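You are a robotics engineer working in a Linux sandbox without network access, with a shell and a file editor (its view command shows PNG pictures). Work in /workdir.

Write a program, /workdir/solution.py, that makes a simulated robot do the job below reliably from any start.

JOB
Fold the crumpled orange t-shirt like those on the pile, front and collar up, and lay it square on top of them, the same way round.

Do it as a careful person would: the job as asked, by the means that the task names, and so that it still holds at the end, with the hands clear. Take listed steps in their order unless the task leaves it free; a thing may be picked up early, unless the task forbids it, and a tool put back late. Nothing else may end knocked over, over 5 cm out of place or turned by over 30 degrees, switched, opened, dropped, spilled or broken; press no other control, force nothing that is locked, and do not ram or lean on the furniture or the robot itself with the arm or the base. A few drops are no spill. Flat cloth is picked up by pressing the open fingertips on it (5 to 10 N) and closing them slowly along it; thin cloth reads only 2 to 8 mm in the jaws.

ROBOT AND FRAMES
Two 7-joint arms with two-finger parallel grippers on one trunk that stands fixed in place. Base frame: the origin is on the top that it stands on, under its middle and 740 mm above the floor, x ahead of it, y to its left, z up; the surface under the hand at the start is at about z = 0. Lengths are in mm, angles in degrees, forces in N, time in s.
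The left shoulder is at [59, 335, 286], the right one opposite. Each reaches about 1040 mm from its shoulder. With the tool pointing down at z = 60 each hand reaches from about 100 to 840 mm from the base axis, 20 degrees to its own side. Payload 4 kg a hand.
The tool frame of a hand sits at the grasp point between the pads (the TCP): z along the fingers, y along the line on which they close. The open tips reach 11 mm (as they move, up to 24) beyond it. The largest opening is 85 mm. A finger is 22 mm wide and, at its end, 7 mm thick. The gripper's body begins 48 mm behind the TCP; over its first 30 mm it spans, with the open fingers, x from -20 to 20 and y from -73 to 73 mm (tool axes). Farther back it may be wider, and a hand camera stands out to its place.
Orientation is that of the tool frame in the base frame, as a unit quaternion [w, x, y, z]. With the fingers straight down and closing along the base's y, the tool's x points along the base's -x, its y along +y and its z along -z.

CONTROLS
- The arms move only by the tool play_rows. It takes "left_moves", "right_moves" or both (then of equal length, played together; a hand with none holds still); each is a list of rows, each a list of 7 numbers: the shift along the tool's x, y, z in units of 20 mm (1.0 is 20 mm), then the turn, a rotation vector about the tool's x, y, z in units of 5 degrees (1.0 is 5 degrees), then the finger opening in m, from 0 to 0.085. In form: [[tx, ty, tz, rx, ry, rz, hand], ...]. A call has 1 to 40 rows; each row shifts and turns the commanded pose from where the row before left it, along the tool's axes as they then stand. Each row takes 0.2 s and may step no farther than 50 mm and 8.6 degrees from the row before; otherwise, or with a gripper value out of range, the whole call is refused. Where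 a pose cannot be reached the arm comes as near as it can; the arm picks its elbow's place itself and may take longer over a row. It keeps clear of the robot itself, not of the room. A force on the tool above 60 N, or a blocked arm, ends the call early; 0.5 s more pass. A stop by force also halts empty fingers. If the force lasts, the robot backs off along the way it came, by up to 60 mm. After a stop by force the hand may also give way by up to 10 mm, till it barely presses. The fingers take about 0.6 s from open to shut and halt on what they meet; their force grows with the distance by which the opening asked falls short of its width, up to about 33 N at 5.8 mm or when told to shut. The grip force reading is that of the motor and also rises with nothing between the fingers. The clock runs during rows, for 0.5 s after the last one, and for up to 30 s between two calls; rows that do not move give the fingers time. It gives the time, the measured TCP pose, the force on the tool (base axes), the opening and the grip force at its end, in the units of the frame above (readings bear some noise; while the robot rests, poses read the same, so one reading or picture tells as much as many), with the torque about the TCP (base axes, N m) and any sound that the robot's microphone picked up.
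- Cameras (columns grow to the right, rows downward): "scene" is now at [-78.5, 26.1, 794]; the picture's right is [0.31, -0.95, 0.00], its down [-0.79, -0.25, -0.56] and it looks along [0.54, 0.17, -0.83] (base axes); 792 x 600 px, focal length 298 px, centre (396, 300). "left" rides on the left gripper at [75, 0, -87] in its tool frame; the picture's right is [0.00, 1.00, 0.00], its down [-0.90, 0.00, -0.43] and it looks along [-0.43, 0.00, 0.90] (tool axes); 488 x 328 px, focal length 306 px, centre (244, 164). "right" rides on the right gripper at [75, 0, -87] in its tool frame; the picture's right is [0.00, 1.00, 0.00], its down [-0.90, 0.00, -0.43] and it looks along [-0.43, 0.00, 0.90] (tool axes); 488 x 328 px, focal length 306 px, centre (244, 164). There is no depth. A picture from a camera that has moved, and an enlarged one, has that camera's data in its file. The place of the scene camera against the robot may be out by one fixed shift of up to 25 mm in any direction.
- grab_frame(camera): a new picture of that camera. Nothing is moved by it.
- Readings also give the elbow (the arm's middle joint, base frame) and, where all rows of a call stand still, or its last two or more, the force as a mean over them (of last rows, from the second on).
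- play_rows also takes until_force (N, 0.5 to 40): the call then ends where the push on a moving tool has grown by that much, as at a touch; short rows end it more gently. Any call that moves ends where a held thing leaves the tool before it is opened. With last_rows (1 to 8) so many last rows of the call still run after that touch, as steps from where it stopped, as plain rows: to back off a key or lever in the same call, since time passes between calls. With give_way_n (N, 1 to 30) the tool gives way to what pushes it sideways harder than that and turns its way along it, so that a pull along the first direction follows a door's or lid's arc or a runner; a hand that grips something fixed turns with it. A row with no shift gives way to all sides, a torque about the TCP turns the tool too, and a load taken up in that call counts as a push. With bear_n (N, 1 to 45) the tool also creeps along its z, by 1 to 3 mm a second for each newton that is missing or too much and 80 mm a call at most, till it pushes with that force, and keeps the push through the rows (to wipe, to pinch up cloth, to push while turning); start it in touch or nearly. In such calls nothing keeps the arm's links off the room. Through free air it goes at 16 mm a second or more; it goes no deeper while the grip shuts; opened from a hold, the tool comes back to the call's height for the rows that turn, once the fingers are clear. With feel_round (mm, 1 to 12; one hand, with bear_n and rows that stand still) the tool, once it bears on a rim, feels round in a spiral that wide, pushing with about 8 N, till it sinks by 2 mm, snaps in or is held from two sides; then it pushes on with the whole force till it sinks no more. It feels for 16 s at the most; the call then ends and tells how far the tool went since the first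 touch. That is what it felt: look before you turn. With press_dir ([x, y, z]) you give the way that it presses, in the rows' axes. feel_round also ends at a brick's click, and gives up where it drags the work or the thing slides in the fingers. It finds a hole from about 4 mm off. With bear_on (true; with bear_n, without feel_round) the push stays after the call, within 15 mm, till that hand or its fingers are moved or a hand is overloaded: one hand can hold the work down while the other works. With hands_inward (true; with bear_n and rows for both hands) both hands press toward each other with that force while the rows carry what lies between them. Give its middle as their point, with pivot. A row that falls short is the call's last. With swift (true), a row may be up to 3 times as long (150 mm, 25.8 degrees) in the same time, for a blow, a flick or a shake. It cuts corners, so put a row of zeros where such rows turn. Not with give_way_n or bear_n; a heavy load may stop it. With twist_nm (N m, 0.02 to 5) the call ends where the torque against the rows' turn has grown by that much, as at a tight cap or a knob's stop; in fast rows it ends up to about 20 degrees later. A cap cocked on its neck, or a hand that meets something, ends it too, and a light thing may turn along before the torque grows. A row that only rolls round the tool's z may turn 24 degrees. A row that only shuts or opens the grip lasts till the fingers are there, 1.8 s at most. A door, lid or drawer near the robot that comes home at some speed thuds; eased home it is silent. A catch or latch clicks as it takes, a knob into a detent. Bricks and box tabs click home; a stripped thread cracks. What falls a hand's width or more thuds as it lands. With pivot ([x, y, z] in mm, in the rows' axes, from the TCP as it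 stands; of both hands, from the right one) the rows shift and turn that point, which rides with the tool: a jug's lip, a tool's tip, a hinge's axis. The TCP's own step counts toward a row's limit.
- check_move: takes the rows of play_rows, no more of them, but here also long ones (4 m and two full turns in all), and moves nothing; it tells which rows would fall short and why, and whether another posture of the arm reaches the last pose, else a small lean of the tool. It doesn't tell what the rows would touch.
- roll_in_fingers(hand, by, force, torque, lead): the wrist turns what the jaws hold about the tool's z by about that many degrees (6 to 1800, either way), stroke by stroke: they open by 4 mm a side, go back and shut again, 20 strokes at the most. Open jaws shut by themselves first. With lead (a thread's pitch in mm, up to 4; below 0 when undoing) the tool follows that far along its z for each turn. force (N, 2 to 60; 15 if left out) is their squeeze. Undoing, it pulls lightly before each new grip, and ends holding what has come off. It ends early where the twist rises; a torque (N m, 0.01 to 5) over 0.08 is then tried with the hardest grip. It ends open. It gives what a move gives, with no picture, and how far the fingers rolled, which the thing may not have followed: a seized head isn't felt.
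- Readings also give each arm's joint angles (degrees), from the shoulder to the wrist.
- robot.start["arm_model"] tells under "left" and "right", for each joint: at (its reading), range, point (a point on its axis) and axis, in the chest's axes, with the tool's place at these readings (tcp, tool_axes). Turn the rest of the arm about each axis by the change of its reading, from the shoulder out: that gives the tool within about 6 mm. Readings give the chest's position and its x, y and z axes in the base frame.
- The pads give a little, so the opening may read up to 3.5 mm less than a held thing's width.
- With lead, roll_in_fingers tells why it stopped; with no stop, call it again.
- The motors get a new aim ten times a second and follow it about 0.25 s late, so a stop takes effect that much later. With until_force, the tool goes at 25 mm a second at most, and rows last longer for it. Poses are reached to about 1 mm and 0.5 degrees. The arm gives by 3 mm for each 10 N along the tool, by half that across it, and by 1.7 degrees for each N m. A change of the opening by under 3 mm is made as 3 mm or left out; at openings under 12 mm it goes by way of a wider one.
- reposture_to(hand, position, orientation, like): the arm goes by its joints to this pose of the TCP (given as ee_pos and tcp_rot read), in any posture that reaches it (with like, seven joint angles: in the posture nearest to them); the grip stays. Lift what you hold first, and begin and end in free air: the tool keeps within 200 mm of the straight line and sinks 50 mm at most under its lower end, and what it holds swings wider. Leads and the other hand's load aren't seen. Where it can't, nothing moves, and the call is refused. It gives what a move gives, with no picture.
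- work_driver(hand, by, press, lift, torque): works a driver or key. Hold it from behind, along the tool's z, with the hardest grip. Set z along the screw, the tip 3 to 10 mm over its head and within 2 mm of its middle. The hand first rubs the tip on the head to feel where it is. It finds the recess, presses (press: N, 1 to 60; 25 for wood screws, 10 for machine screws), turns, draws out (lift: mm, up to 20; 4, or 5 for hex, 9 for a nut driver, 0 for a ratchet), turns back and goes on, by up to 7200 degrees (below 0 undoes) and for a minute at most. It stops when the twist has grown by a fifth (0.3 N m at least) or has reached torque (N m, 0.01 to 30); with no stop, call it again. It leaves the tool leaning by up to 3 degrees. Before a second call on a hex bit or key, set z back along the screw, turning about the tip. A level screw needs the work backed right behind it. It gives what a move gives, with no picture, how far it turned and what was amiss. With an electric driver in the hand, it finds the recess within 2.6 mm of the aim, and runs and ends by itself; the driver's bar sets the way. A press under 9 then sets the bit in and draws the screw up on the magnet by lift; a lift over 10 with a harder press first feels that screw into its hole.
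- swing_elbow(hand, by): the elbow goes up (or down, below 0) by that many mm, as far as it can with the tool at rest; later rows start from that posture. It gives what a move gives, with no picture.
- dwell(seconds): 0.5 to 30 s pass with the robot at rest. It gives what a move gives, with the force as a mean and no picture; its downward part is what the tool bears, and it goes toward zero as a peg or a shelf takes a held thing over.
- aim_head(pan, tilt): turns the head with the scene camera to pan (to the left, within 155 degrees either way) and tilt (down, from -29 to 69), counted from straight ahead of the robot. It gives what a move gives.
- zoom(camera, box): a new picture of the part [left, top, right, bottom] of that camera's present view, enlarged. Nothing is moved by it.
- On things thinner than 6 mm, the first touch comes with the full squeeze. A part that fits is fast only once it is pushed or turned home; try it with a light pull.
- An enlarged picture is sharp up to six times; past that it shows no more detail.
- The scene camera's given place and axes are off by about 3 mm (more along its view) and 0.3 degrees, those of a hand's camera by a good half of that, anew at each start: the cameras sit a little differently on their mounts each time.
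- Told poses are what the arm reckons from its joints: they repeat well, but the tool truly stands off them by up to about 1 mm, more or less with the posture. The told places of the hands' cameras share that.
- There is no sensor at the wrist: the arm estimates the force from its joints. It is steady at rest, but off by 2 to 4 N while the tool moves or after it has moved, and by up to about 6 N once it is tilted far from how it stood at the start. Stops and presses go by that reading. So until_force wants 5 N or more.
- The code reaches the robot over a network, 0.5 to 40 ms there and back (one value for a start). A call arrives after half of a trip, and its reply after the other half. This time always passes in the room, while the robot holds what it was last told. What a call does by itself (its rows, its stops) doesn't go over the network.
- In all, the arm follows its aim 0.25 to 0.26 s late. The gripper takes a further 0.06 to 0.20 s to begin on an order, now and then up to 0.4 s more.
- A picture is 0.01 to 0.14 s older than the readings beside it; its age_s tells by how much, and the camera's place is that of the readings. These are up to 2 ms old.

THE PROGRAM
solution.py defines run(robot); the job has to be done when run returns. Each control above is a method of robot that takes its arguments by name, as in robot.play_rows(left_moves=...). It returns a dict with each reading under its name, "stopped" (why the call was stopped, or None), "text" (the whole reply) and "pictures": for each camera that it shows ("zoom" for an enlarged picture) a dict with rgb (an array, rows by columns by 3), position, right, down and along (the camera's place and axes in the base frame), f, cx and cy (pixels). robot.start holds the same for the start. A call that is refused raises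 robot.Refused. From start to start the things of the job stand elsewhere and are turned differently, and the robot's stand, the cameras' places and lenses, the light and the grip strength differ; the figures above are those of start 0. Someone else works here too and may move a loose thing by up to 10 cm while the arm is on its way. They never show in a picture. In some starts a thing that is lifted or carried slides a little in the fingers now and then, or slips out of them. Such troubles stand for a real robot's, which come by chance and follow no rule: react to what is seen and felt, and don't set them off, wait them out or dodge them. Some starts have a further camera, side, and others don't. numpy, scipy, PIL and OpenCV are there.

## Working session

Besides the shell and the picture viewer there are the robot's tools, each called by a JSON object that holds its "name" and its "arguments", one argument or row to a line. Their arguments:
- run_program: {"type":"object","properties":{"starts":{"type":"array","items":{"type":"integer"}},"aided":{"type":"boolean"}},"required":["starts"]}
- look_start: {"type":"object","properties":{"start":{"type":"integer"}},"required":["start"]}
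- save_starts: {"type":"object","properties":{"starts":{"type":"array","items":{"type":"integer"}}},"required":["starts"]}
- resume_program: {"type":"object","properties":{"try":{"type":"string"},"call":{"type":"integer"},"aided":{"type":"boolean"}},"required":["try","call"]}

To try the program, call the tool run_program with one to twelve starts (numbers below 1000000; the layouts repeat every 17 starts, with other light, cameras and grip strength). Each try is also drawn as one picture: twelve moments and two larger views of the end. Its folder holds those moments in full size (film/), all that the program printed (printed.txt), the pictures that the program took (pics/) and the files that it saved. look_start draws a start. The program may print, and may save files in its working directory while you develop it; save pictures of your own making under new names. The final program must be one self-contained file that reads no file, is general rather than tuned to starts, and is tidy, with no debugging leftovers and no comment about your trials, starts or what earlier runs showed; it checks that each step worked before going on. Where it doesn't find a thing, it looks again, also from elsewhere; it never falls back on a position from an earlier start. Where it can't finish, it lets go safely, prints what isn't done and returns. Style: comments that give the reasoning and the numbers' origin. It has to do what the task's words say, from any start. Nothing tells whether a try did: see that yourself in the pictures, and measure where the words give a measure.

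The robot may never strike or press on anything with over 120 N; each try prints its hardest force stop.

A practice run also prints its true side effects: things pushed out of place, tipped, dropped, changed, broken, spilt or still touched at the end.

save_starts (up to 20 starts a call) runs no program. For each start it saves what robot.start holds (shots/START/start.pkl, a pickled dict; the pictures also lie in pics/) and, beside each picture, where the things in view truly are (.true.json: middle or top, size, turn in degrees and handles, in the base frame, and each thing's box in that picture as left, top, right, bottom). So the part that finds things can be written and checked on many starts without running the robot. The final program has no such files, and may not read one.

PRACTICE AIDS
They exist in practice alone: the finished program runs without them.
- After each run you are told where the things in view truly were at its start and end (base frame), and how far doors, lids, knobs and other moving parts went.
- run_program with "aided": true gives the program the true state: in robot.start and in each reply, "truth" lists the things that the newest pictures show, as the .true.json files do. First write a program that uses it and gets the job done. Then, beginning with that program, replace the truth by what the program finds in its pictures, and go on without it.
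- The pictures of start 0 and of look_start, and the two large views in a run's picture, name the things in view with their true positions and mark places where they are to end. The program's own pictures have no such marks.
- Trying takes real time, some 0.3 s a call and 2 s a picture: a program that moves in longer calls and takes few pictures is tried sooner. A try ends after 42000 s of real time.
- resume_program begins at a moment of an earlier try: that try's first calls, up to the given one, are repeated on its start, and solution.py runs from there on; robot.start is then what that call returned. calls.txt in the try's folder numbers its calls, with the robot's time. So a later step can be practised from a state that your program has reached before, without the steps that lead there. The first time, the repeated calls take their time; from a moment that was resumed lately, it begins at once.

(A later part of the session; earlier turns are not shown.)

```bash
cd /workdir/dev; cat src/f_*.py src/g_*.py
```

```text
# ----------------------------------------------------------------- strokes
# The shirt's right half, lying flat: x from its middle, y from its hem.  These
# are the measures of the small t-shirt, taken from pictures of it laid out.
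HEM, ARMPIT, SLEEVE, SEAM, NECK, NAPE = 160, (161, 252), (205, 360), (130, 392), (50, 428), (0, 413)

# A stroke gives each hand that takes part a list of poses in some frame, as a
# rule a grip and then the way along which the cloth is led.
SPARE = 11         # the outer finger comes down this far outside the cloth's edge
THIN, THICK = 39, 51   # openings for a few layers and for the whole folded shirt


def grip(edge, inward, opening=THIN, lean=2):
    """The pose of a pinch on an edge: its inner finger stays, its outer one sweeps the edge in.

    On a stack the fingers lean, so that the outer one is on the table while the
    inner one is on top of the cloth.
    """
    along = unit(inward)
    return pose(np.asarray(edge) + along * (opening - SPARE), max(2.5, .45 * lean), inward + 90, along * lean, opening)


def way(points, inward=90, tilt=(0, 0)):
    return [pose(p[:2], p[2], inward + 90, tilt) for p in points]


def arc(start, end, height, inward, count):
    """Half an ellipse from one point over to another."""
    angles = np.linspace(0, np.pi, count + 1)[1:, None]
    start, end = np.asarray(start, float), np.asarray(end, float)
    return way(start + (end - start) * (1 - np.cos(angles)) / 2 + np.sin(angles) * [0, 0, height], inward)


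def pair(side):
    """Each hand with the sign of its x, given that of the left one."""
    return ('left', side), ('right', -side)


def drag(hand):
    """Hang the shirt from one point and draw it down along -y: its lowest point trails."""
    return {hand: way([(0, 440, 496), (0, 220, 255), (0, 0, 12)])}


def spread(side, span):
    """Hang it from two tips and draw it down along -y, so that it falls open behind the hands."""
    return {h: way([(s * span / 2, 360, 400), (s * span / 2, 180, 195), (s * span / 2, 0, 11)], 90 + 90 * s)
            for h, s in pair(side)}


def lay_by_hem(side):
    """The collar touches first; the hands travel the shirt's length, or a pleat would be left across it."""
    return {h: way([(s * (HEM - 12), y, z) for y, z in ((447, 426), (242, 216), (47, 24), (22, 9))]) for h, s in pair(side)}


def take_side(side, sleeve_hand, sleeve=(SLEEVE[0], SLEEVE[1] - 14), hem=(HEM, 14)):
    return {h: [grip((side * x, y), 90 + 90 * side)] for h, (x, y) in ((sleeve_hand, sleeve), (OTHER[sleeve_hand], hem))}


def fold_side(grips, side, half_width, count=2):
    """Fold one side in by its sleeve and its hem corner; the bend takes up 18 mm of cloth."""
    stroke = {}
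    for hand, (first,) in grips.items():
        end = side * (2 * half_width + 18) - first[0]
        stroke[hand] = [first, *arc(first[:3], (end, first[1], 11), .3 * abs(end - first[0]), 90 + 90 * side, count)]
    return stroke


def lay_across(side, sleeve_hand):
    """Lay the shirt down sideways, hanging from the sleeve and the hem corner that end on this side."""
    return {hand: way([(side * (x - 410), y, 370), (side * (x - 205), y, 190), (side * x, y, 11)], 90 + 90 * side)
            for hand, (x, y) in ((sleeve_hand, (SLEEVE[0] - 28, SLEEVE[1] - 14)), (OTHER[sleeve_hand], (HEM - 28, 14)))}


def tow(side, half_span, distance):
    """Draw the strip nearer by its hem."""
    grips = {h: grip((s * half_span, 0), 90, lean=4) for h, s in pair(side)}
    return {h: [g, *way([(g[0], g[1] - distance, 9)])] for h, g in grips.items()}


def fold_in_half(side, half_span, edges=(412, 412), count=2):
    """Take the strip by its shoulders and bring them over to the hem."""
    stroke = {}
    for (hand, s), edge in zip(pair(side), edges):
        first = grip((s * half_span, edge), -90, lean=6)
        x = s * (half_span + 3)                    # a little wider keeps the collar edge taut
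        stroke[hand] = [first, *arc((x, first[1], 16), (x, 38, 26), 150, -90, count)]
    return stroke


def take_packet(side, half_span, size):
    """Take the folded shirt (frame at its middle, y to the collar) by its collar end and let it hang."""
    return {h: [grip((s * half_span, size / 2), -90, THICK, 9),
                *way([(s * half_span, size / 2 - 60, 76), (s * half_span, size / 2 - 150, size + 20)], -90)]
            for h, s in pair(side)}


def lay_packet(side, half_span, size, top):
    """Set its fold down, then swing its collar end down round it: nothing slides on what lies below."""
    hang = size - (THICK - SPARE)
    steps = ((0, hang + 60), (0, hang + 12), (25, hang - 3), (.5 * hang, .79 * hang), (.87 * hang, .42 * hang), (hang + 10, 24))
    return {h: way([(s * half_span, y - size / 2 - 12, top + z) for y, z in steps], -90, (0, -15)) for h, s in pair(side)}


def put(frame, stroke):
    """A stroke in a frame, or in each of many frames."""
    return {h: placed(np.asarray(frame)[..., None, :], np.array(poses)) for h, poses in stroke.items()}


def joined(first, second):
    """One stroke after another.  Two hands turn with the line between them, so that the cloth is not wrung."""
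    stroke = {}
    for hand in first:
        old = np.array(first[hand])
        new = np.array(np.broadcast_to(second[hand], old.shape[:-2] + second[hand].shape[-2:]))
        if len(first) == 2:
            turn = bearing(second['left'] - second['right']) - bearing(np.subtract(first['left'], first['right']))[..., -1:]
        else:
            turn = heading(hand, new) - heading(hand, old)[..., -1:]
        new[..., 3] = old[..., -1:, 3] + turn
        stroke[hand] = np.concatenate([old, new], -2)
    return stroke


def moved(frames, x, y, turn=0):
    return np.concatenate([to_world(frames, np.array([x, y], float)), frames[..., 2:] + turn], -1)


def rate(room, stroke, keep=7):
    """Strain of a stroke with the best tilts and each camera on its better side; and the stroke so done.

    For many frames at once, only the strains are given.
    """
    fits = {}
    for hand, poses in stroke.items():
        both = np.stack([poses, poses + [0, 0, 0, 180, 0, 0, 0]], -3)
        grips = int(poses[..., 0, 6].max() > 0)
        # Rather than roll the wrist near its stop, a hand twists the tuft that it holds.
        roll = np.unwrap(wrap(both[..., 3] - heading(hand, both)), period=360)
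        twist = np.clip(np.clip(roll, -135, 135) - roll, -50, 50) * (np.arange(roll.shape[-1]) >= grips)
        both[..., 3] += twist
        if len(stroke) == 2:
            # A camera that stands out toward a near hand needs both hands to lean apart.
            across = (stroke[OTHER[hand]] - poses)[..., None, :, :2]
            facing = (dot(unit(both[..., 3]), across) > .7 * length(across)) & (length(across) < 220)
            both[..., 4:6] += 10 * facing[..., None] * unit(both[..., 3])
        parts = [eased(hand, both[..., :grips, :], room.walls, keep, True), eased(hand, both[..., grips:, :], room.walls, keep)]
        options, balls, strain = (np.concatenate(p, axis) for p, axis in zip(zip(*parts), (-3, -4, -2)))
        near = excess(look_up(room.to_things, both[..., :2]), 85, 40) + excess(look_up(room.to_edge, both[..., :2]), 45, 10)
        extra = excess(abs(roll + twist), 160, 185) + (twist / 45) ** 2 + near * (both[..., 2] < 40)
        options[..., grips:, :, :] = both[..., grips:, None, :]      # along the way, the tilts are chosen when it is played
        fits[hand] = options, balls, strain + extra[..., None]
    hands = [h for h in HANDS if h in stroke]
    # The axes are: frames, first camera's side, second one's, poses, first tilt, second tilt.
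    total = fits[hands[0]][2][..., :, None, :, :, None]
    if len(hands) == 2:
        total = total + fits['right'][2][..., None, :, :, None, :] + crowding(
            fits['left'][1][..., :, None, :, :, None, :, :], fits['right'][1][..., None, :, :, None, :, :, :])
    each = total.min((-1, -2))
    whole = (each.max(-1) + each.mean(-1)) / 2
    if whole.ndim > 2:
        return whole.min((-1, -2)), None
    sides = np.unravel_index(whole.argmin(), whole.shape)
    tilts = np.array([np.unravel_index(t.argmin(), t.shape) for t in total[sides]]).T
    return whole.min(), {h: fits[h][0][side, np.arange(len(tilt)), tilt] for h, side, tilt in zip(hands, sides, tilts)}


def least(room, *strokes, keep=1):
    return np.min([rate(room, stroke, keep)[0] for stroke in strokes], 0)


def patch(half_widths):
    """Points that cover a shape given as (y, half width) pairs."""
    rows, widths = np.array(half_widths, float).T
    rows_at = np.unique(np.r_[rows, np.arange(rows[0], rows[-1], 60)])
    return np.array([(share * np.interp(y, rows, widths), y) for y in rows_at for share in np.linspace(-1, 1, 7)])


def best_frame(room, cloth, costs):
    """The frame on the table in which the cloth has room and the strokes strain the arms least."""
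    def ranked(frames, keep):
        total = room.cramp(to_world(frames[:, None], cloth))
        for cost, count in zip([None, *costs], np.geomspace(keep, keep / 10, len(costs) + 1)):
            total = total + (cost(frames) if cost else 0)
            order = np.argsort(total)[:int(count)]
            frames, total = frames[order], total[order]
        return frames, total

    spots = grid(np.arange(0, 900, 35), np.arange(-800, 800, 35))
    spots = spots[(look_up(room.to_edge, spots) > 0)
                  & (np.max([length(spots - SHOULDER[h][:2]) for h in HANDS], 0) < 1000)]
    frames = np.array([(*spot, turn) for spot in spots for turn in range(0, 360, 10)], float)
    frames, total = ranked(frames[room.cramp(to_world(frames[:, None], cloth)) < 2 * LIMIT], 4000)
    if not len(frames):
        raise Trouble('there is no room on the table')
    frames, total = ranked((frames[:4, None] + grid((-14, 0, 14), (-14, 0, 14), (-4, 0, 4))).reshape(-1, 3), 1000)
    return frames[0], total[0]


DRAGGED = patch(((-25, 40), (250, 125), (480, 100)))
SPREAD = patch(((-30, 240), (60, 225), (110, 170), (325, 165)))
FLAT = patch(((0, HEM), (250, HEM + 10), (360, SLEEVE[0]), (NECK[1], 60)))
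STRIP = patch(((0, 92), (NECK[1], 92)))
TOWS = (0, 70, 140, 210)


class Layout:
    """Where on the table each step is done."""

    def __init__(self, room, pile):
        self.room, self.pile = room, pile
        self.choose_pile_place()
        # Folding in half turns the collar end round, so the hands' sides swap between the two frames.
        side, half = -self.side, pile.size[0] / 2
        self.flat = best_frame(room, FLAT, [
            lambda f: least(room, put(f, lay_by_hem(side))),
            *[lambda f, s=s: least(room, *[put(f, fold_side(take_side(s, h), s, half)) for h in HANDS]) for s in (1, -1)],
            lambda f: least(room, *[put(f, lay_across(s, h)) for s in (1, -1) for h in HANDS]) / 2,
            lambda f: np.min([self.finishing(f, distance) for distance in TOWS], 0)])[0]
        self.drags = {h: best_frame(room, DRAGGED, [
            lambda f: least(room, put(f, drag(h))),
            lambda f: least(room, put(f, {h: [grip((0, -20), 90)], OTHER[h]: [grip((0, 470), -90)]})),
            lambda f: least(room, put(f, {OTHER[h]: [grip((0, 280), -90)]}))])[0] for h in HANDS}
        self.spread, _, self.spread_side = min(((*best_frame(room, SPREAD, [
            lambda f: least(room, put(f, spread(side, 440))),
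            lambda f: least(room, put(f, {h: [grip((s * 148, 300), -90)] for h, s in pair(side)})),
            *[lambda f, h=h, s=s: least(room, put(f, {h: [grip((s * 90, 320), -90 - s * 35)],
                                                      OTHER[h]: [grip((-s * 220, 0), 90 - s * 55)]}))
              for h, s in pair(side)]]), side) for side in (-1, 1)), key=lambda found: found[1])

    def onto_pile(self, side, frame):
        return put(frame, lay_packet(side, self.pile.size[0] / 2 - 24, self.pile.size[1], self.pile.top))

    def choose_pile_place(self):
        """Which hand takes which side of the pile, and how far the pile must slide for both to reach it."""
        shifts = np.array([(0, 0)] + [unit(a) * d for a in (0, 90, 180, 270) for d in range(40, 321, 40)])
        frames = np.array([moved(self.pile.frame, *shift) for shift in shifts])
        price = 6 * (length(shifts) > 0) + length(shifts) / 80
        price += excess(look_up(self.room.to_edge, to_world(frames[:, None], self.pile.local())).min(-1), 20, -5)
        costs = {side: price + least(self.room, self.onto_pile(side, frames), keep=4) for side in (-1, 1)}
        self.side = min(costs, key=lambda side: costs[side].min())
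        self.shift = shifts[costs[self.side].argmin()]

    def finishing(self, frames, distance):
        """Strain of the last steps if the strip is first towed this far."""
        half, size = self.pile.size[0] / 2, self.pile.size[1]
        towed = moved(frames, 0, -distance)
        carry = joined(put(moved(towed, 0, size / 2, 180), take_packet(self.side, half - 24, size)),
                       self.onto_pile(self.side, moved(self.pile.frame, *self.shift)))
        carry = {h: poses[..., [0, 2, 3, -1], :] for h, poses in carry.items()}
        cost = least(self.room, put(towed, fold_in_half(-self.side, half - 16)), keep=4) + least(self.room, carry, keep=4)
        if distance:
            cost = cost + 2 + least(self.room, put(frames, tow(-self.side, half - 20, distance)), keep=4)
        return cost + self.room.cramp(to_world(towed[..., None, :], STRIP))


# ------------------------------------------------------------------- shirt
HALF_OUTLINE = np.array([(0, 0), (HEM, 0), ARMPIT, SLEEVE, SEAM, NECK, NAPE], float)
BODY = border(np.r_[HALF_OUTLINE, HALF_OUTLINE[-2:0:-1] * (-1, 1)], 12)
BODY = BODY[(BODY[:, 1] < ARMPIT[1] - 25) | (abs(BODY[:, 0]) < 100)]     # the sleeves lie differently each time
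DISC = np.array([spot for spot in grid(*[range(-48, 49, 6)] * 2) if length(spot) < 50])


class Shirt:
    """The orange shirt as seen from above.  Where views overlap, the earlier one counts."""

    def __init__(self, views, room, height):
        cloth = seen = np.zeros(PLAN_SIZE[::-1], bool)
        for view in views:
            cloth, seen = np.where(seen, cloth, view.plan(view.orange, height) > .5), seen | view.seen(height)
        cloth &= seen & (room.to_edge > -100)
        found = outlines(~opened(~cloth, 6), 3000)
        self.found = bool(found)
        if not found:
            return
        self.trace(found[0])
        inside = filled(found[0])
        self.whole = look_up(distance_to(~seen), self.outline).min() > 6
        self.to_print = distance_to(~cloth & inside)
        self.print = cells_to_mm(np.argwhere(opened(inside & seen & ~cloth, 8))[:, ::-1])
        self.shows_print = len(self.print) * CELL ** 2 > 700

    def trace(self, line):
        """Note the outline, anticlockwise and with a point every 2 mm, and its corners and notches."""
        self.depth = distance_to(~filled(line)) - distance_to(filled(line))       # negative outside the cloth
        line = line[::-1] if cv2.contourArea(line.astype(np.float32), True) < 0 else line
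        line = ndimage.gaussian_filter1d(line, 1.5, axis=0, mode='wrap')
        along = np.cumsum(length(line - np.roll(line, 1, 0)))
        line = self.outline = np.stack([np.interp(np.arange(0, along[-1], CELL), along, c, period=along[-1]) for c in line.T], 1)
        bend = wrap(bearing(np.roll(line, -18, 0) - line) - bearing(line - np.roll(line, 18, 0)))
        self.corners, self.notches = (np.flatnonzero((b > 45) & (b == ndimage.maximum_filter1d(b, 41, mode='wrap')))
                                      for b in (bend, -bend))

    def inward(self, point):
        """The bearing into the cloth from a point of its outline."""
        return bearing(DISC[look_up(self.depth, point + DISC) > 0].mean(0))

    def farthest(self, point):
        return self.outline[np.argmax(length(self.outline - point))]

    def neighbours(self, frame):
        """Two tips to hold next, after a lay by two others that ended on the x axis of this frame.

        The shirt falls open when it hangs from two neighbours among its sleeves and hem corners.
        """
        line, count = self.outline, len(self.outline)
        x, y = to_local(frame, line).T
        ends = {way: line[np.argmax(-way * x - y)] for way in (1, -1)}      # reached along the outline either way
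        # A free sleeve has a corner within 110 mm of its armpit's notch; on the hem's side there is none so near.
        cuffs = [(way * (corner - notch) % count * CELL, corner, way) for notch in self.notches[y[self.notches] > 70]
                 for corner in self.corners[y[self.corners] > 90] for way in (1, -1)]
        if not cuffs or min(cuffs)[0] > 110:
            lowest = line[np.argmax(y)]
            return lowest, min(ends.values(), key=lambda end: length(end - lowest))
        _, cuff, way = min(cuffs)
        # The end that was held beyond its shoulder is the other sleeve if it is far off, or else the neck.
        if length(ends[way] - line[cuff]) > 320:
            return line[cuff], ends[way]
        return line[cuff], line[np.argmax(y + way * x)]

    def edge(self, frame, axis, sign, where):
        """How far the cloth reaches along an axis of a frame, in a finger's width round `where` on the other axis."""
        local = to_local(frame, self.outline)
        off = abs(local[:, 1 - axis] - where)
        return np.max(sign * local[off < off.min() + 5, axis])

    def hem(self):
        """The hem's frame and half width if it lies open: a straight edge of its length between square corners."""
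        line, count, corners = self.outline, len(self.outline), self.corners
        best = None, 1
        for a, b in ((a, b) for a in corners for b in corners if 1.65 * HEM < length(line[b] - line[a]) < 2.15 * HEM):
            frame = np.array([*(line[a] + line[b]) / 2, bearing(line[b] - line[a])])
            local = to_local(frame, np.roll(line, -a, 0))
            end = (b - a) % count
            sides = local[-np.arange(20, 70)] - local[0], local[(end + np.arange(20, 70)) % count] - local[end]
            misfit = max(abs(local[:end, 1]).max() / 30, abs(wrap(bearing(np.concatenate(sides)) - 90)).max() / 30)
            if misfit < best[1]:
                best = (frame, local[end, 0]), misfit
        return best[0]

    def fit(self, points, frame):
        """The frame near the given one in which these points lie best on the outline, and their misfit.

        The misfit leaves out the worst twentieth of them: a turned-up corner does not count.
        """
        for step in (16, 8, 4, 2, 1):
            frames = frame + grid(*[range(-2, 3)] * 3) * (step, step, step / 4)
            frame = frames[np.minimum(abs(look_up(self.depth, to_world(frames[:, None], points))), 25).mean(-1).argmin()]
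        return frame, np.percentile(abs(look_up(self.depth, to_world(frame, points))), 95)

    def squared(self, near):
        """Frame and size of the rectangle that the shirt fills, and by how much its outline strays from that.

        Each side lies where the outline runs along it for the most part.
        """
        frame = rectangle(self.outline, near)[0]
        for _ in range(3):
            local = to_local(frame, self.outline)
            sides = np.r_[local.T, -local.T] / np.tile(np.ptp(local, axis=0), 2)[:, None]
            sides = [local[(sides.argmax(0) == i) & (abs(sides[1 - i % 2]) < .4)] for i in range(4)]
            if min(map(len, sides)) < 10:
                return frame, np.ptp(local, axis=0), np.inf
            reach = np.array([np.median(side[:, i % 2]) for i, side in enumerate(sides)])
            slant = np.mean([np.polyfit(side[:, 1], side[:, 0], 1)[0] for side in sides[::2]])
            frame = moved(frame, *(reach[:2] + reach[2:]) / 2, -np.degrees(slant))
        size = reach[:2] - reach[2:]
        return frame, size, abs((abs(to_local(frame, self.outline)) - size / 2).max(1)).max()
```

```bash
cd /workdir/dev; cat src/h_*.py src/i_*.py; cat dbg.py
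```

```text
# ------------------------------------------------------------------ skills

def inward_of(grip):
    """A grip's direction into the cloth and its lean; it always leans that way a little."""
    along = unit(grip[3] - 90)
    lean = dot(grip[4:6], along)
    return along * np.sign(lean), abs(lean)


def spanned(poses, span):
    """Poses of both hands, moved apart or together to this distance."""
    line = poses['left'][..., :2] - poses['right'][..., :2]
    shift = line * (span / length(line) - 1)[..., None] / 2
    return {h: poses[h] + np.concatenate([sign * shift, 0 * poses[h][..., 2:]], -1) for h, sign in pair(1)}


def bridge(start, end, bulge):
    """A way from some poses to others for hands that hold the shirt: up first, and never farther apart."""
    share = np.array([0, .15, .3, .5, .7, .85, 1])

    def between(a, b):
        return np.linspace(a, b, 21)[np.rint(20 * share).astype(int)]

    ways = {h: between(start[h], end[h]) for h in start}
    middle = np.mean([way[:, :2] for way in ways.values()], 0)
    middle += unit(bearing(middle)) * bulge * np.sin(np.pi * share)[:, None]
    half = 0
    if len(ways) == 2:
        lines = np.array([poses['left'][:2] - poses['right'][:2] for poses in (start, end)])
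        half = unit(90 + between(*wrap(bearing(lines) - 90))) * between(*length(lines))[:, None] / 2
    for hand, way in ways.items():
        way[:, :2] = middle + half * dict(pair(1))[hand]
        way[:, 2] = np.interp(share, (0, .5), (max(start[hand][2], CLEAR), end[hand][2]))
        way[:, 3] = heading(hand, way) + between(*[wrap(p[hand][3] - heading(hand, p[hand])) for p in (start, end)])
        way[:, 6] = 0
    return {h: list(way) for h, way in ways.items()}


class Hands:
    """Looking, pinching, leading the cloth and letting it go."""

    def __init__(self, robot):
        self.robot, self.arms, self.room, self.holding = robot, Arms(robot), None, []

    def view(self, hand):
        return View(self.robot.grab_frame(camera=hand)['pictures'][hand], hand, self.arms.pose)

    def sweep(self):
        """Views of the whole table, from poses near the robot and high above what stands there."""
        def lookout(hand, angle, radius, z, lean):
            return pose(around(hand, angle, radius), z, angle, unit(angle) * lean, OPEN)

        arms, views = self.arms, []
        arms.move({h: [changed(p, around(h, heading(h, p), 330) - p[:2], z=330)] for h, p in arms.pose.items()})
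        for hand in HANDS:
            arms.straighten(hand, lookout(hand, np.clip(heading(hand, arms.pose[hand]), -25, 25), 370, 440, 25))
        for place in [(a, 420, 510, 35) for a in (-50, 0, 45)] + [(a, 290, 450, 10) for a in (45, 0, -60)]:
            arms.travel({h: lookout(h, *place) for h in HANDS})
            views += [self.view(h) for h in HANDS]
        return views

    def effort(self, hand, poses):
        """The price of going to poses: about 0.05 a row."""
        now = self.arms.pose[hand]
        roll = wrap(poses[:, 3] - heading(hand, poses)) - wrap(now[3] - heading(hand, now))
        return length(poses[:, :3] - now[:3]) / 900 + abs(roll) / 160

    def look_at(self, points):
        """Bring one camera over the points and the other to where it sees the rest; the hands in that order."""
        options = {}
        for hand in HANDS:
            poses = vantages(hand, points[:, :2].mean(0))
            balls, strain = strain_of(hand, poses, self.room.walls)
            poses, balls, strain = (part[strain < LIMIT / 2] for part in (poses, balls, strain))
            eye, rays, shown = sights(hand, poses, points)
            # Near and steep is best: then the unknown height of the cloth matters least.
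            blur = (length(rays) / 500 + 4 * (length(rays[..., :2]) / rays[..., 2]) ** 2).mean(1)
            options[hand] = poses, balls, eye, rays, shown, strain + self.effort(hand, poses), blur
        scores = {h: cost + blur + 30 * (~shown).mean(1) for h, (*_, shown, cost, blur) in options.items()}
        first = min(HANDS, key=lambda h: scores[h].min() if len(scores[h]) else np.inf)
        second = OTHER[first]
        goal, goal_balls, goal_eye, goal_rays, seen = (part[scores[first].argmin()] for part in options[first][:5])
        poses, balls, eye, rays, shown, cost, blur = options[second]
        shown = shown & ~blocked(eye, rays, *covering(first, goal))
        seen = seen & ~blocked(goal_eye, goal_rays, *covering(second, poses))
        score = cost + blur / 8 + 2 * crowding(balls, goal_balls) + (20 * ~seen + 20 * ~(seen | shown) + ~shown).mean(1)
        self.arms.travel({first: goal, second: poses[score.argmin()]})
        return first, second

    def find_shirt(self, points, height=4):
        """Look at the shirt where it is expected; if it isn't all there, look where it goes on, or everywhere."""
        views = []
        for _ in range(3):
            for hand in self.look_at(at(points, height)):
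                views.append(self.view(hand))
                shirt = Shirt(views, self.room, height)
                if shirt.found and shirt.whole:
                    self.room.note(views[:1])
                    return shirt
            if not shirt.found:
                shirt = Shirt(self.sweep(), self.room, height)
                if not shirt.found:
                    raise Trouble('the orange shirt is nowhere in view')
            middle = shirt.outline.mean(0)
            points = middle + 1.25 * (shirt.outline[::20] - middle)
        return shirt

    def park(self, hand, others):
        """A pose for an idle hand, out of the way of the other one and of the cloth that hangs from that."""
        angle, radius, z = grid(range(-105, 106, 15), (270, 350, 430), (250, 350, 450)).T
        now = self.arms.pose[hand]
        poses = np.c_[around(hand, angle, radius), z, angle + np.clip(wrap(now[3] - heading(hand, now)), -90, 90),
                      unit(angle) * (z[:, None] - 250) / 8, np.full(len(z), OPEN)]
        balls, strain = strain_of(hand, poses, self.room.walls)
        near = crowding(balls[:, None], posture(OTHER[hand], others)[0] * 1.) + excess(length(poses[:, None, :2] - others[:, :2]), 350, 120)
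        return poses[np.argmin(strain + near.max(1) + self.effort(hand, poses))]

    def approach(self, stroke):
        goals = {h: changed(poses[0], z=poses[0, 2] + CLEAR) for h, poses in stroke.items()}
        for hand, poses in stroke.items():
            if OTHER[hand] not in stroke:
                along = np.concatenate([np.linspace(a, b, 5) for a, b in zip(poses, poses[1:])])
                goals[OTHER[hand]] = self.park(OTHER[hand], along)
        self.arms.travel(goals)

    def aim(self, hand, grip, shirt):
        """Check from close by that the shirt lies as it was seen, and set the grip on its edge anew."""
        view, (inward, lean) = self.view(hand), inward_of(grip)
        spots = grip[:2] + 1.8 * DISC
        cloth, shown = view.sample(view.orange, at(spots, 8))
        depth = np.where(look_up(shirt.to_print, spots) > 30, look_up(shirt.depth, spots), 0)
        if np.mean(shown & (abs(depth) > 22) & ((cloth > .5) != (depth > 0))) > .05:
            raise Trouble('the shirt is not where it was seen')
        edge = grip[:2] - inward * (grip[6] - SPARE)
        spots = edge + turned(grid(range(-16, 17), (-7, 0, 7)), bearing(inward))
        cloth, shown = (part.reshape(-1, 3) for part in view.sample(view.orange, at(spots, 1 + lean)))
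        first = np.argmax((cloth > .5).any(1))
        return changed(grip, inward * (first - 16)) if first and shown.all() else grip

    def pinch(self, grips):
        """Close the fingers along the table, the inner ones standing still."""
        rows = {}
        for hand, grip in grips.items():
            inward, lean = inward_of(grip)
            slope = np.sin(np.radians(lean))
            corner = 9 * abs(np.sin(np.radians(dot(grip[4:6], unit(grip[3])))))    # a tipped finger stands on its corner
            # The outer finger, 7 mm thick, is aimed 1.5 mm into the table; the arm's give makes 5 N of that.
            rows[hand] = [changed(grip, -inward * o / 2, corner + max(grip[2], (o + 7) * slope - 1.5) - o / 2 * slope, o)
                          for o in np.linspace(grip[6], 0, 7)]
        self.arms.play({h: [changed(r[0], z=r[0][2] + up) for up in (62, 26, 7, 0)] for h, r in rows.items()})
        self.holding = list(grips)
        if lean < 3:
            self.arms.play(rows, bear_n=7)
        else:
            self.arms.play({h: r[1:] for h, r in rows.items()})
        if min(self.arms.reading[h + '_finger_force'] for h in grips) < 25:
            self.arms.play({h: [changed(self.arms.pose[h], opening=0)] for h in grips})
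        self.check_hold()

    def check_hold(self):
        if not all(self.arms.holds(h) for h in self.holding):
            raise Trouble('a hand holds no cloth')

    def carry(self, goals):
        """Bring the cloth to poses of the hands that hold it."""
        start, plans = {h: self.arms.pose[h] for h in goals}, []
        for bulge in (0, 70, -70, 140):
            plans.append(self.arms.plan(bridge(start, goals, bulge), 42))
            if plans[-1][1] < LIMIT / 2:
                break
        tracks, strain = min(plans, key=lambda plan: plan[1])
        if strain > 2 * LIMIT:
            raise Trouble('no free way for the shirt')
        self.arms.play(tracks)
        self.check_hold()

    def span(self):
        return length(self.arms.pose['left'][:2] - self.arms.pose['right'][:2])

    def stretch(self, span):
        """Draw the hands apart to this span, or till the cloth between them is taut; the span to go on with."""
        if span - self.span() < 8:
            return span
        goals = spanned(self.arms.pose, span)
        count = int((span - self.span()) / 9) + 1
        taut = self.arms.play({h: np.linspace(self.arms.pose[h], goals[h], count + 1)[1:] for h in HANDS}, until_force=5)
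        self.check_hold()
        return self.span() - 8 * taut

    def release(self, directions):
        """Open a little and wipe along the table: that smooths the tuft out and leaves nothing on the fingers."""
        now = self.arms.pose
        self.arms.play({h: [changed(now[h], far * d, now[h][2] + up, 16)
                            for far, up in ((5, 0), (10, 0), (19, 0), (27, 0), (35, 0), (35, 35), (35, 70))]
                        for h, d in directions.items()})
        self.holding = []

    def perform(self, shirt, options, step=32, hang=None, span=None):
        """Do the easiest of some strokes; returns its number.

        The cloth is carried to the pose numbered `hang`, and there stretched to `span` at the most.
        """
        ratings = [rate(self.room, stroke) for stroke in options]
        choice = int(np.argmin([strain for strain, _ in ratings]))
        strain, stroke = ratings[choice]
        if strain > 2 * LIMIT:
            raise Trouble('the hands cannot reach')
        self.approach(stroke)
        self.pinch({h: self.aim(h, poses[0], shirt) for h, poses in stroke.items()})
        rest = {h: poses[hang or 1:] for h, poses in stroke.items()}
        if hang:
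            if hang > 1:
                self.arms.move({h: list(poses[1:hang]) for h, poses in stroke.items()}, step)
            if span:
                rest = spanned(rest, min(span, self.span()))
            self.carry({h: poses[0] for h, poses in rest.items()})
            if span:
                rest = spanned(rest, self.stretch(span))
            rest = {h: poses[1:] for h, poses in rest.items()}
        self.arms.move({h: list(poses) for h, poses in rest.items()}, step)
        self.check_hold()
        self.release({h: unit(bearing(poses[-1] - poses[-2])) for h, poses in stroke.items()})
        return choice

    def let_go(self):
        """After trouble: set down what is still held, open, and lift the hands clear."""
        arms = self.arms
        held = [h for h in self.holding if arms.holds(h)]
        self.holding = []
        steps = [lambda: arms.move({h: [changed(arms.pose[h], z=min(arms.pose[h][2], CLEAR))] for h in held})] if held else []
        steps += [lambda: arms.play({h: [changed(p, opening=max(p[6], THIN))] for h, p in arms.pose.items()}),
                  lambda: arms.move({h: [changed(p, z=max(p[2], 1.5 * CLEAR))] for h, p in arms.pose.items()})]
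        for step in steps:
            try:
                step()
            except Trouble as trouble:
                print('while letting go:', trouble)

    def push(self, pile, shift):
        """Slide the pile by the sides of the open fingers, set against its lowest shirt."""
        along, options = unit(bearing(shift)), []
        # The fingers are 22 mm wide.  They lean back, so that the gripper stays clear of the upper shirts.
        contact = -along * (abs(along) @ pile.size / 2 + 12)
        spots = to_world(pile.frame, np.array([contact - 22 * along, contact + shift]))
        ahead = pile.frame[2] + bearing(shift)
        for hand, flip, lean, sideways in ((h, f, l, s) for h in HANDS for f in (0, 180) for l in (12, 24, 36) for s in (0, 8, -8)):
            poses = np.array([pose(spot, 10 + abs(sideways) * .8, ahead + flip, turned((lean, sideways), ahead), OPEN) for spot in spots])
            strain = strain_of(hand, np.linspace(*poses, 5), self.room.walls)[1].max()
            options.append((strain + abs(lean - 24) / 12 + abs(sideways) / 4, hand, poses))
        strain, hand, poses = min(options, key=lambda option: option[0])
        if strain > 2 * LIMIT:
            raise Trouble('the pile cannot be pushed from there')
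        self.approach({hand: poses})
        back = changed(poses[1], -22 * unit(ahead))
        for goal, step in ((poses[0], 30), (poses[1], 12), (back, 20), (changed(back, z=CLEAR), 45)):
            now = self.arms.pose[hand]
            self.arms.play({hand: paced({hand: np.array([now, [*goal[:3], *now[3:]]])}, step)[hand][1:]})


# --------------------------------------------------------------------- job
STEPS = 16


class Job:
    """Looks at the shirt, does the step that its state calls for, and looks again."""

    def __init__(self, robot):
        self.hands = Hands(robot)
        self.room = self.pile = self.layout = None
        self.expected = None        # points that the shirt should now cover
        self.frame = None           # the shirt's own frame, once it has lain flat and face down
        self.unfolding = 0          # how many of the unfolding steps are done
        self.lays = 0               # lays by the hem since the last of them
        self.hand = None            # the hand that did the last drag
        self.shift = np.zeros(2)    # how far the pile stands from its place, in its own frame
        self.stacked = False

    def survey(self):
        views = self.hands.sweep()
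        self.room = self.hands.room = Room(views)
        self.hands.arms.walls = self.room.walls
        shirt, outline = Shirt(views, self.room, 20), self.room.pile_outline()
        if not shirt.found or outline is None:
            raise Trouble('the shirt or the pile was not found')
        self.expected = shirt.outline[::20]
        self.pile = self.find_pile(outline, views=views)
        self.layout = Layout(self.room, self.pile)

    def find_pile(self, outline, views=None):
        """Measure the pile near an outline; look wider if it is not all there."""
        for scale in (1.3, 2.2, 3):
            middle = outline.mean(0)
            hands = self.hands.look_at(at(middle + scale * (border(outline, 60) - middle), 40))
            seen = [self.hands.view(h) for h in hands[:2 if views else 1]]
            top = self.room.height_of(outline, seen + views) if views else self.pile.top
            pile = self.room.measure_pile(seen[0], outline, top)
            if pile:
                self.room.note(seen[:1])
                return pile
        raise Trouble('the pile was not found')

    def do(self, shirt, options, frame, shape, **how):
        self.expected = np.r_[shirt.outline[::20], to_world(frame, shape)]      # if it fails, it is anywhere there
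        choice = self.hands.perform(shirt, options, **how)
        self.expected = to_world(frame, shape)
        return choice

    # Unfolding.  Whatever point a shirt hangs from, its lowest point is a sleeve or a hem corner.  Hung from that,
    # the lowest is the one diagonally opposite.  Held by these two, it shows a third; held by two neighbours,
    # it falls open.

    def drag(self, shirt, grips):
        options = [(h, joined({h: [g]}, put(self.layout.drags[h], drag(h)))) for g in grips for h in HANDS]
        self.expected = shirt.outline[::20]
        self.hand = options[self.hands.perform(shirt, [stroke for _, stroke in options], step=42, hang=1)][0]
        self.expected = to_world(self.layout.drags[self.hand], DRAGGED)

    def drag_heap(self, shirt):
        spots = grid(*[range(-150, 151, 25)] * 2) + shirt.outline.mean(0)
        spots = spots[look_up(shirt.depth, spots) > min(30, shirt.depth.max() / 2)]
        spots = spots[np.random.permutation(len(spots))[:10]]
        self.drag(shirt, [pose(spot, 12, a + 90, 2 * unit(a), 60) for spot in spots for a in (0, 90)])

    def spread(self, shirt, tips, span):
        lay = put(self.layout.spread, spread(self.layout.spread_side, span))
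        options = [joined({h: [grip(point, inward + turn)] for h, (point, inward), turn in zip(hands, tips, turns)}, lay)
                   for hands in (HANDS, HANDS[::-1]) for turns in grid(*[(0, -25, 25)] * 2)]
        self.do(shirt, options, self.layout.spread, SPREAD, hang=1, span=span)

    def unfold(self, shirt):
        stage, self.unfolding, self.lays = self.unfolding, 0, 0
        if stage == 0:
            self.drag_heap(shirt)
        elif stage <= 2:
            trailing = shirt.farthest(self.layout.drags[self.hand][:2])
            if stage == 1:
                self.drag(shirt, [grip(trailing[0], trailing[1] + turn) for turn in (0, -25, 25)])
            else:
                self.spread(shirt, (trailing, shirt.farthest(trailing[0])), 380)
        else:
            x, y = to_local(self.layout.spread, shirt.outline).T
            lowest = shirt.tip(y)
            ends = [shirt.tip(sign * x - y) for sign in (1, -1)]
            self.spread(shirt, (lowest, max(ends, key=lambda end: length(end[0] - lowest[0]))), 470)
        self.unfolding = (stage + 1) % 5

    def lay_flat(self, shirt, frame, half):
        lay = put(self.layout.flat, lay_by_hem(-self.layout.side))
        corners = {s: grip((s * (half - 10), -shirt.edge(frame, 1, -1, s * (half - 10))), 90) for s in (1, -1)}
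        options = [joined(put(frame, {h: [corners[s]] for h, s in pair(side)}), lay) for side in (1, -1)]
        self.lays += 1
        self.do(shirt, options, self.layout.flat, FLAT, step=30, hang=1, span=2 * HEM - 24)

    def side_grips(self, shirt, frame, side, sleeve_hand):
        x, y = to_local(frame, shirt.outline).T
        sleeve = y[np.argmax(side * x + y / 2)] - 14
        return take_side(side, sleeve_hand, *[(shirt.edge(frame, 0, side, y), y) for y in (sleeve, 14)])

    def turn_over(self, shirt, frame):
        options = [joined(put(frame, self.side_grips(shirt, frame, s, h)), put(self.layout.flat, lay_across(-s, h)))
                   for s in (1, -1) for h in HANDS]
        self.do(shirt, options, self.layout.flat, FLAT, step=30, hang=1, span=335)

    def fold_side(self, shirt, side, half_width):
        options = [put(self.frame, fold_side(self.side_grips(shirt, self.frame, side, h), side, half_width, 8)) for h in HANDS]
        self.do(shirt, options, self.frame, FLAT, step=25)

    def halve(self, shirt, frame, size):
        """Fold the strip in half, after drawing it nearer if that makes the rest easier."""
        layout, half_span = self.layout, size[0] / 2 - 16
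        self.frame = moved(frame, 0, -size[1] / 2)
        distance = min(TOWS, key=lambda d: layout.finishing(self.frame, d))
        if distance:
            stroke = put(self.frame, tow(-layout.side, half_span, distance))
            return self.do(shirt, [stroke], moved(self.frame, 0, -distance), STRIP, step=25)
        edges = [shirt.edge(self.frame, 1, 1, s * half_span) for _, s in pair(-layout.side)]
        self.do(shirt, [put(self.frame, fold_in_half(-layout.side, half_span, edges, 10))], self.frame, STRIP, step=32)

    def stack(self, shirt, frame, size):
        layout = self.layout
        if length(layout.shift - self.shift) > 0:
            self.pile = self.find_pile(self.pile.outline())
            self.hands.push(self.pile, layout.shift)
            self.pile.frame, self.shift = moved(self.pile.frame, *layout.shift), layout.shift
        self.pile = self.find_pile(self.pile.outline())
        half_span = size[0] / 2 - 22
        stroke = joined(put(frame, take_packet(layout.side, half_span, size[1])),
                        put(self.pile.frame, lay_packet(layout.side, half_span, size[1], self.pile.top)))
        self.do(shirt, [stroke], self.pile.frame, self.pile.local(60), step=22, hang=3, span=2 * half_span + 4)
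        self.stacked = True

    def fold(self, shirt):
        """Do the next fold if the shirt lies as the last one should have left it; tell whether it does."""
        width, long = self.pile.size
        frame, size, stray = shirt.squared(self.frame[2])
        print('squared', frame, size, stray, shirt.shows_print)
        if stray < 20 and abs(size[0] - width) < 18:
            if shirt.shows_print and abs(size[1] - long) < 24:
                self.stack(shirt, moved(frame, 0, 0, 180), size)
                return True
            if not shirt.shows_print and abs(size[1] - NECK[1]) < 24:
                self.halve(shirt, frame, size)
                return True
        for side in (1, -1):
            frame, misfit = shirt.fit(BODY[side * BODY[:, 0] < 60], self.frame)
            reach = np.array([shirt.edge(frame, 0, side, y) for y in range(30, 370, 30)])
            print('side', side, frame, misfit, reach)
            if misfit < 16 and abs(reach - width / 2).max() < 18:
                self.frame = frame
                # The second fold makes up half of the first one's error: both the width and the collar's place count.
                self.fold_side(shirt, -side, width / 2 - (np.median(reach) - width / 2) / 2)
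                return True
        return False

    def step(self):
        shirt = self.hands.find_shirt(self.expected)
        if self.frame is not None and self.fold(shirt):
            return
        self.frame, hem = None, shirt.hem()
        if hem:
            frame, misfit = shirt.fit(BODY, hem[0])
            print('hem', hem, frame, misfit, shirt.shows_print)
            in_place = length(to_world(frame, FLAT) - to_world(self.layout.flat, FLAT)).max() < 40
            if misfit < 30 and shirt.shows_print and self.lays < 3:
                return self.turn_over(shirt, frame)
            if misfit < 14 and in_place and not shirt.shows_print:
                self.frame, self.unfolding = frame, 0
                return self.fold_side(shirt, 1, self.pile.size[0] / 2)
            if self.lays < 3:
                return self.lay_flat(shirt, *hem)
        self.unfold(shirt)

    def finish(self):
        shirt = self.hands.find_shirt(self.expected, self.pile.top + 8)
        frame, size, stray = shirt.squared(self.pile.frame[2])
        print('on pile', to_local(self.pile.frame, frame[:2]), wrap(frame[2] - self.pile.frame[2]), size, stray, shirt.shows_print)
        if length(self.shift):
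            self.hands.push(self.pile, -self.shift)
            self.hands.find_shirt(to_world(moved(self.pile.frame, *-self.shift), self.pile.local(60)), self.pile.top + 8)


def run(robot):
    job = Job(robot)
    job.survey()
    for _ in range(STEPS):
        try:
            job.step()
            if job.stacked:
                return job.finish()
        except Trouble as trouble:
            print('trouble:', trouble)
            job.hands.let_go()
    print('Not done: the shirt is not folded and on the pile.')

# ---- dev only
import builtins, time, pickle, zlib, base64, inspect
_log = open('log.txt', 'w'); _t0 = time.time(); _c = [time.process_time(), 0]
def print(*a, **k): builtins.print(*a, file=_log, flush=True)
np.set_printoptions(precision=0, suppress=True, linewidth=200)
class Spy:
    def __init__(s, r): s.r = r; s.start = r.start; s.Refused = r.Refused; s.last = {}
    def __getattr__(s, n):
        def f(**k):
            cpu = time.process_time() - _c[0]; r = getattr(s.r, n)(**k); _c[1] += 1
            if n in ('grab_frame', 'zoom'):
                T = r.get('truth', []) or []
                t = [t for t in T if t['name'] == 'small t-shirt']
                print(f"#{_c[1]} pic {k['camera']} cpu{cpu:.1f}", *([] if not t else ['own', np.array(t[0]['own_corners'], int).tolist(), 'neck', t[0]['neck'], 'open', t[0]['lies_open'], 'top', t[0]['top_z']]))
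                for t in T:
                    key = t['name'] + str(t['centre'][2] > 20)
                    if t['name'] != 'small t-shirt' and (key not in s.last or length(np.subtract(s.last[key], t['centre'])) > 2):
                        s.last[key] = t['centre']; print('   thing', {a: b for a, b in t.items() if a != 'box'})
            elif 't' in r:
                rows = len(k.get('left_moves') or k.get('right_moves') or [])
                who = [x.function for x in inspect.stack(0)[1:6] if x.function not in ('play', 'move', 'travel', '<lambda>')][0]
                print(f"#{_c[1]} [{time.time()-_t0:.0f}s t={r['t']} cpu{cpu:.1f}] {who}{rows} {(r['stopped'] or '')[:120]}", ' | '.join(
                    f"{[round(x) for x in r[h+'_ee_pos']]} F{[round(x) for x in r[h+'_contact_force']]} o{r[h+'_opening']} g{round(r[h+'_finger_force'])} q{[round(x) for x in r.get(h+'_joint angles',[])]}" for h in HANDS).replace(', ', ','))
            _c[0] = time.process_time()
            return r
        return f
def _dump(job):
    R = job.room
    d = dict(job={k: v for k, v in vars(job).items() if k not in ('hands', 'room', 'pile', 'layout')}, pile=vars(job.pile), pose=job.hands.arms.pose,
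             layout={k: v for k, v in vars(job.layout).items() if k not in ('room', 'pile')}, room={k: getattr(R, k) for k in ('corners', 'walls', 'things', 'blind')})
    open(f'state_{_c[1]}.txt', 'w').write(base64.b64encode(zlib.compress(pickle.dumps(d))).decode())
def _restore(job, text):
    d = pickle.loads(zlib.decompress(base64.b64decode(text))); vars(job).update(d['job'])
    R = job.room = job.hands.room = object.__new__(Room); vars(R).update(d['room']); R.top = filled(R.corners); R.to_edge = distance_to(~R.top) - distance_to(R.top)
    R.outlines = [cv2.convexHull(o.astype(np.float32))[:, 0].astype(float) for o in outlines(R.things, 2500)]
    R.to_things = distance_to(np.any([R.blind] + [filled(o) for o in R.outlines], 0)); job.hands.arms.walls = R.walls
    job.pile = Pile(**d['pile']); L = job.layout = object.__new__(Layout); vars(L).update(d['layout'], room=R, pile=job.pile)
_step = Job.step
def _logged_step(job):
    _dump(job); print(f'== step after call {_c[1]}', 'things', [(o.mean(0), round(area(o) / 100)) for o in job.room.outlines]); return _step(job)
Job.step = _logged_step
_survey = Job.survey
def _logged_survey(job):
    if 'STATE' in globals(): _c[1] = STATE_CALL; return _restore(job, STATE)
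    _survey(job); print('pile', vars(job.pile), 'layout', {k: v for k, v in vars(job.layout).items() if k not in ('room', 'pile')})
Job.survey = _logged_survey
_perform = Hands.perform
def _logged_perform(self, shirt, options, **k):
    print('-- do', [f.function for f in inspect.stack(0)[1:4] if f.function not in ('do', 'step', '_logged_step')], 'rating', round(min(rate(self.room, o)[0] for o in options), 1), k)
    return _perform(self, shirt, options, **k)
Hands.perform = _logged_perform
_aim = Hands.aim
def _logged_aim(self, hand, grip, shirt):
    g = _aim(self, hand, grip, shirt); print('   aim', hand, g, 'moved', round(dot(g[:2] - grip[:2], inward_of(grip)[0]))); return g
Hands.aim = _logged_aim
_find = Hands.find_shirt
def _logged_find(self, points, height=4):
    n = _c[1]; s = _find(self, points, height)
    open(f'shirt_{_c[1]}.txt', 'w').write(' '.join(f'{x:.0f}' for x in s.outline[::2].ravel()))
    if height > 20 or (s.shows_print and area(s.outline) < 50000):
        for h in HANDS:
            v = self.view(h); sl = (at(s.outline, height) - v.eye) @ v.axes.T; uv = v.centre + v.focal * sl[:, :2] / sl[:, 2:]
            b = np.clip(np.r_[uv.min(0) - 25, uv.max(0) + 25], 0, (488, 328, 488, 328))
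            if b[2] - b[0] > 40 and b[3] - b[1] > 40: self.robot.zoom(camera=h, box=[int(x) for x in b])
    return s
Hands.find_shirt = _logged_find
_run = run
def run(robot):
    try: _run(Spy(robot))
    except Exception:
        import traceback; print(traceback.format_exc()); raise
```

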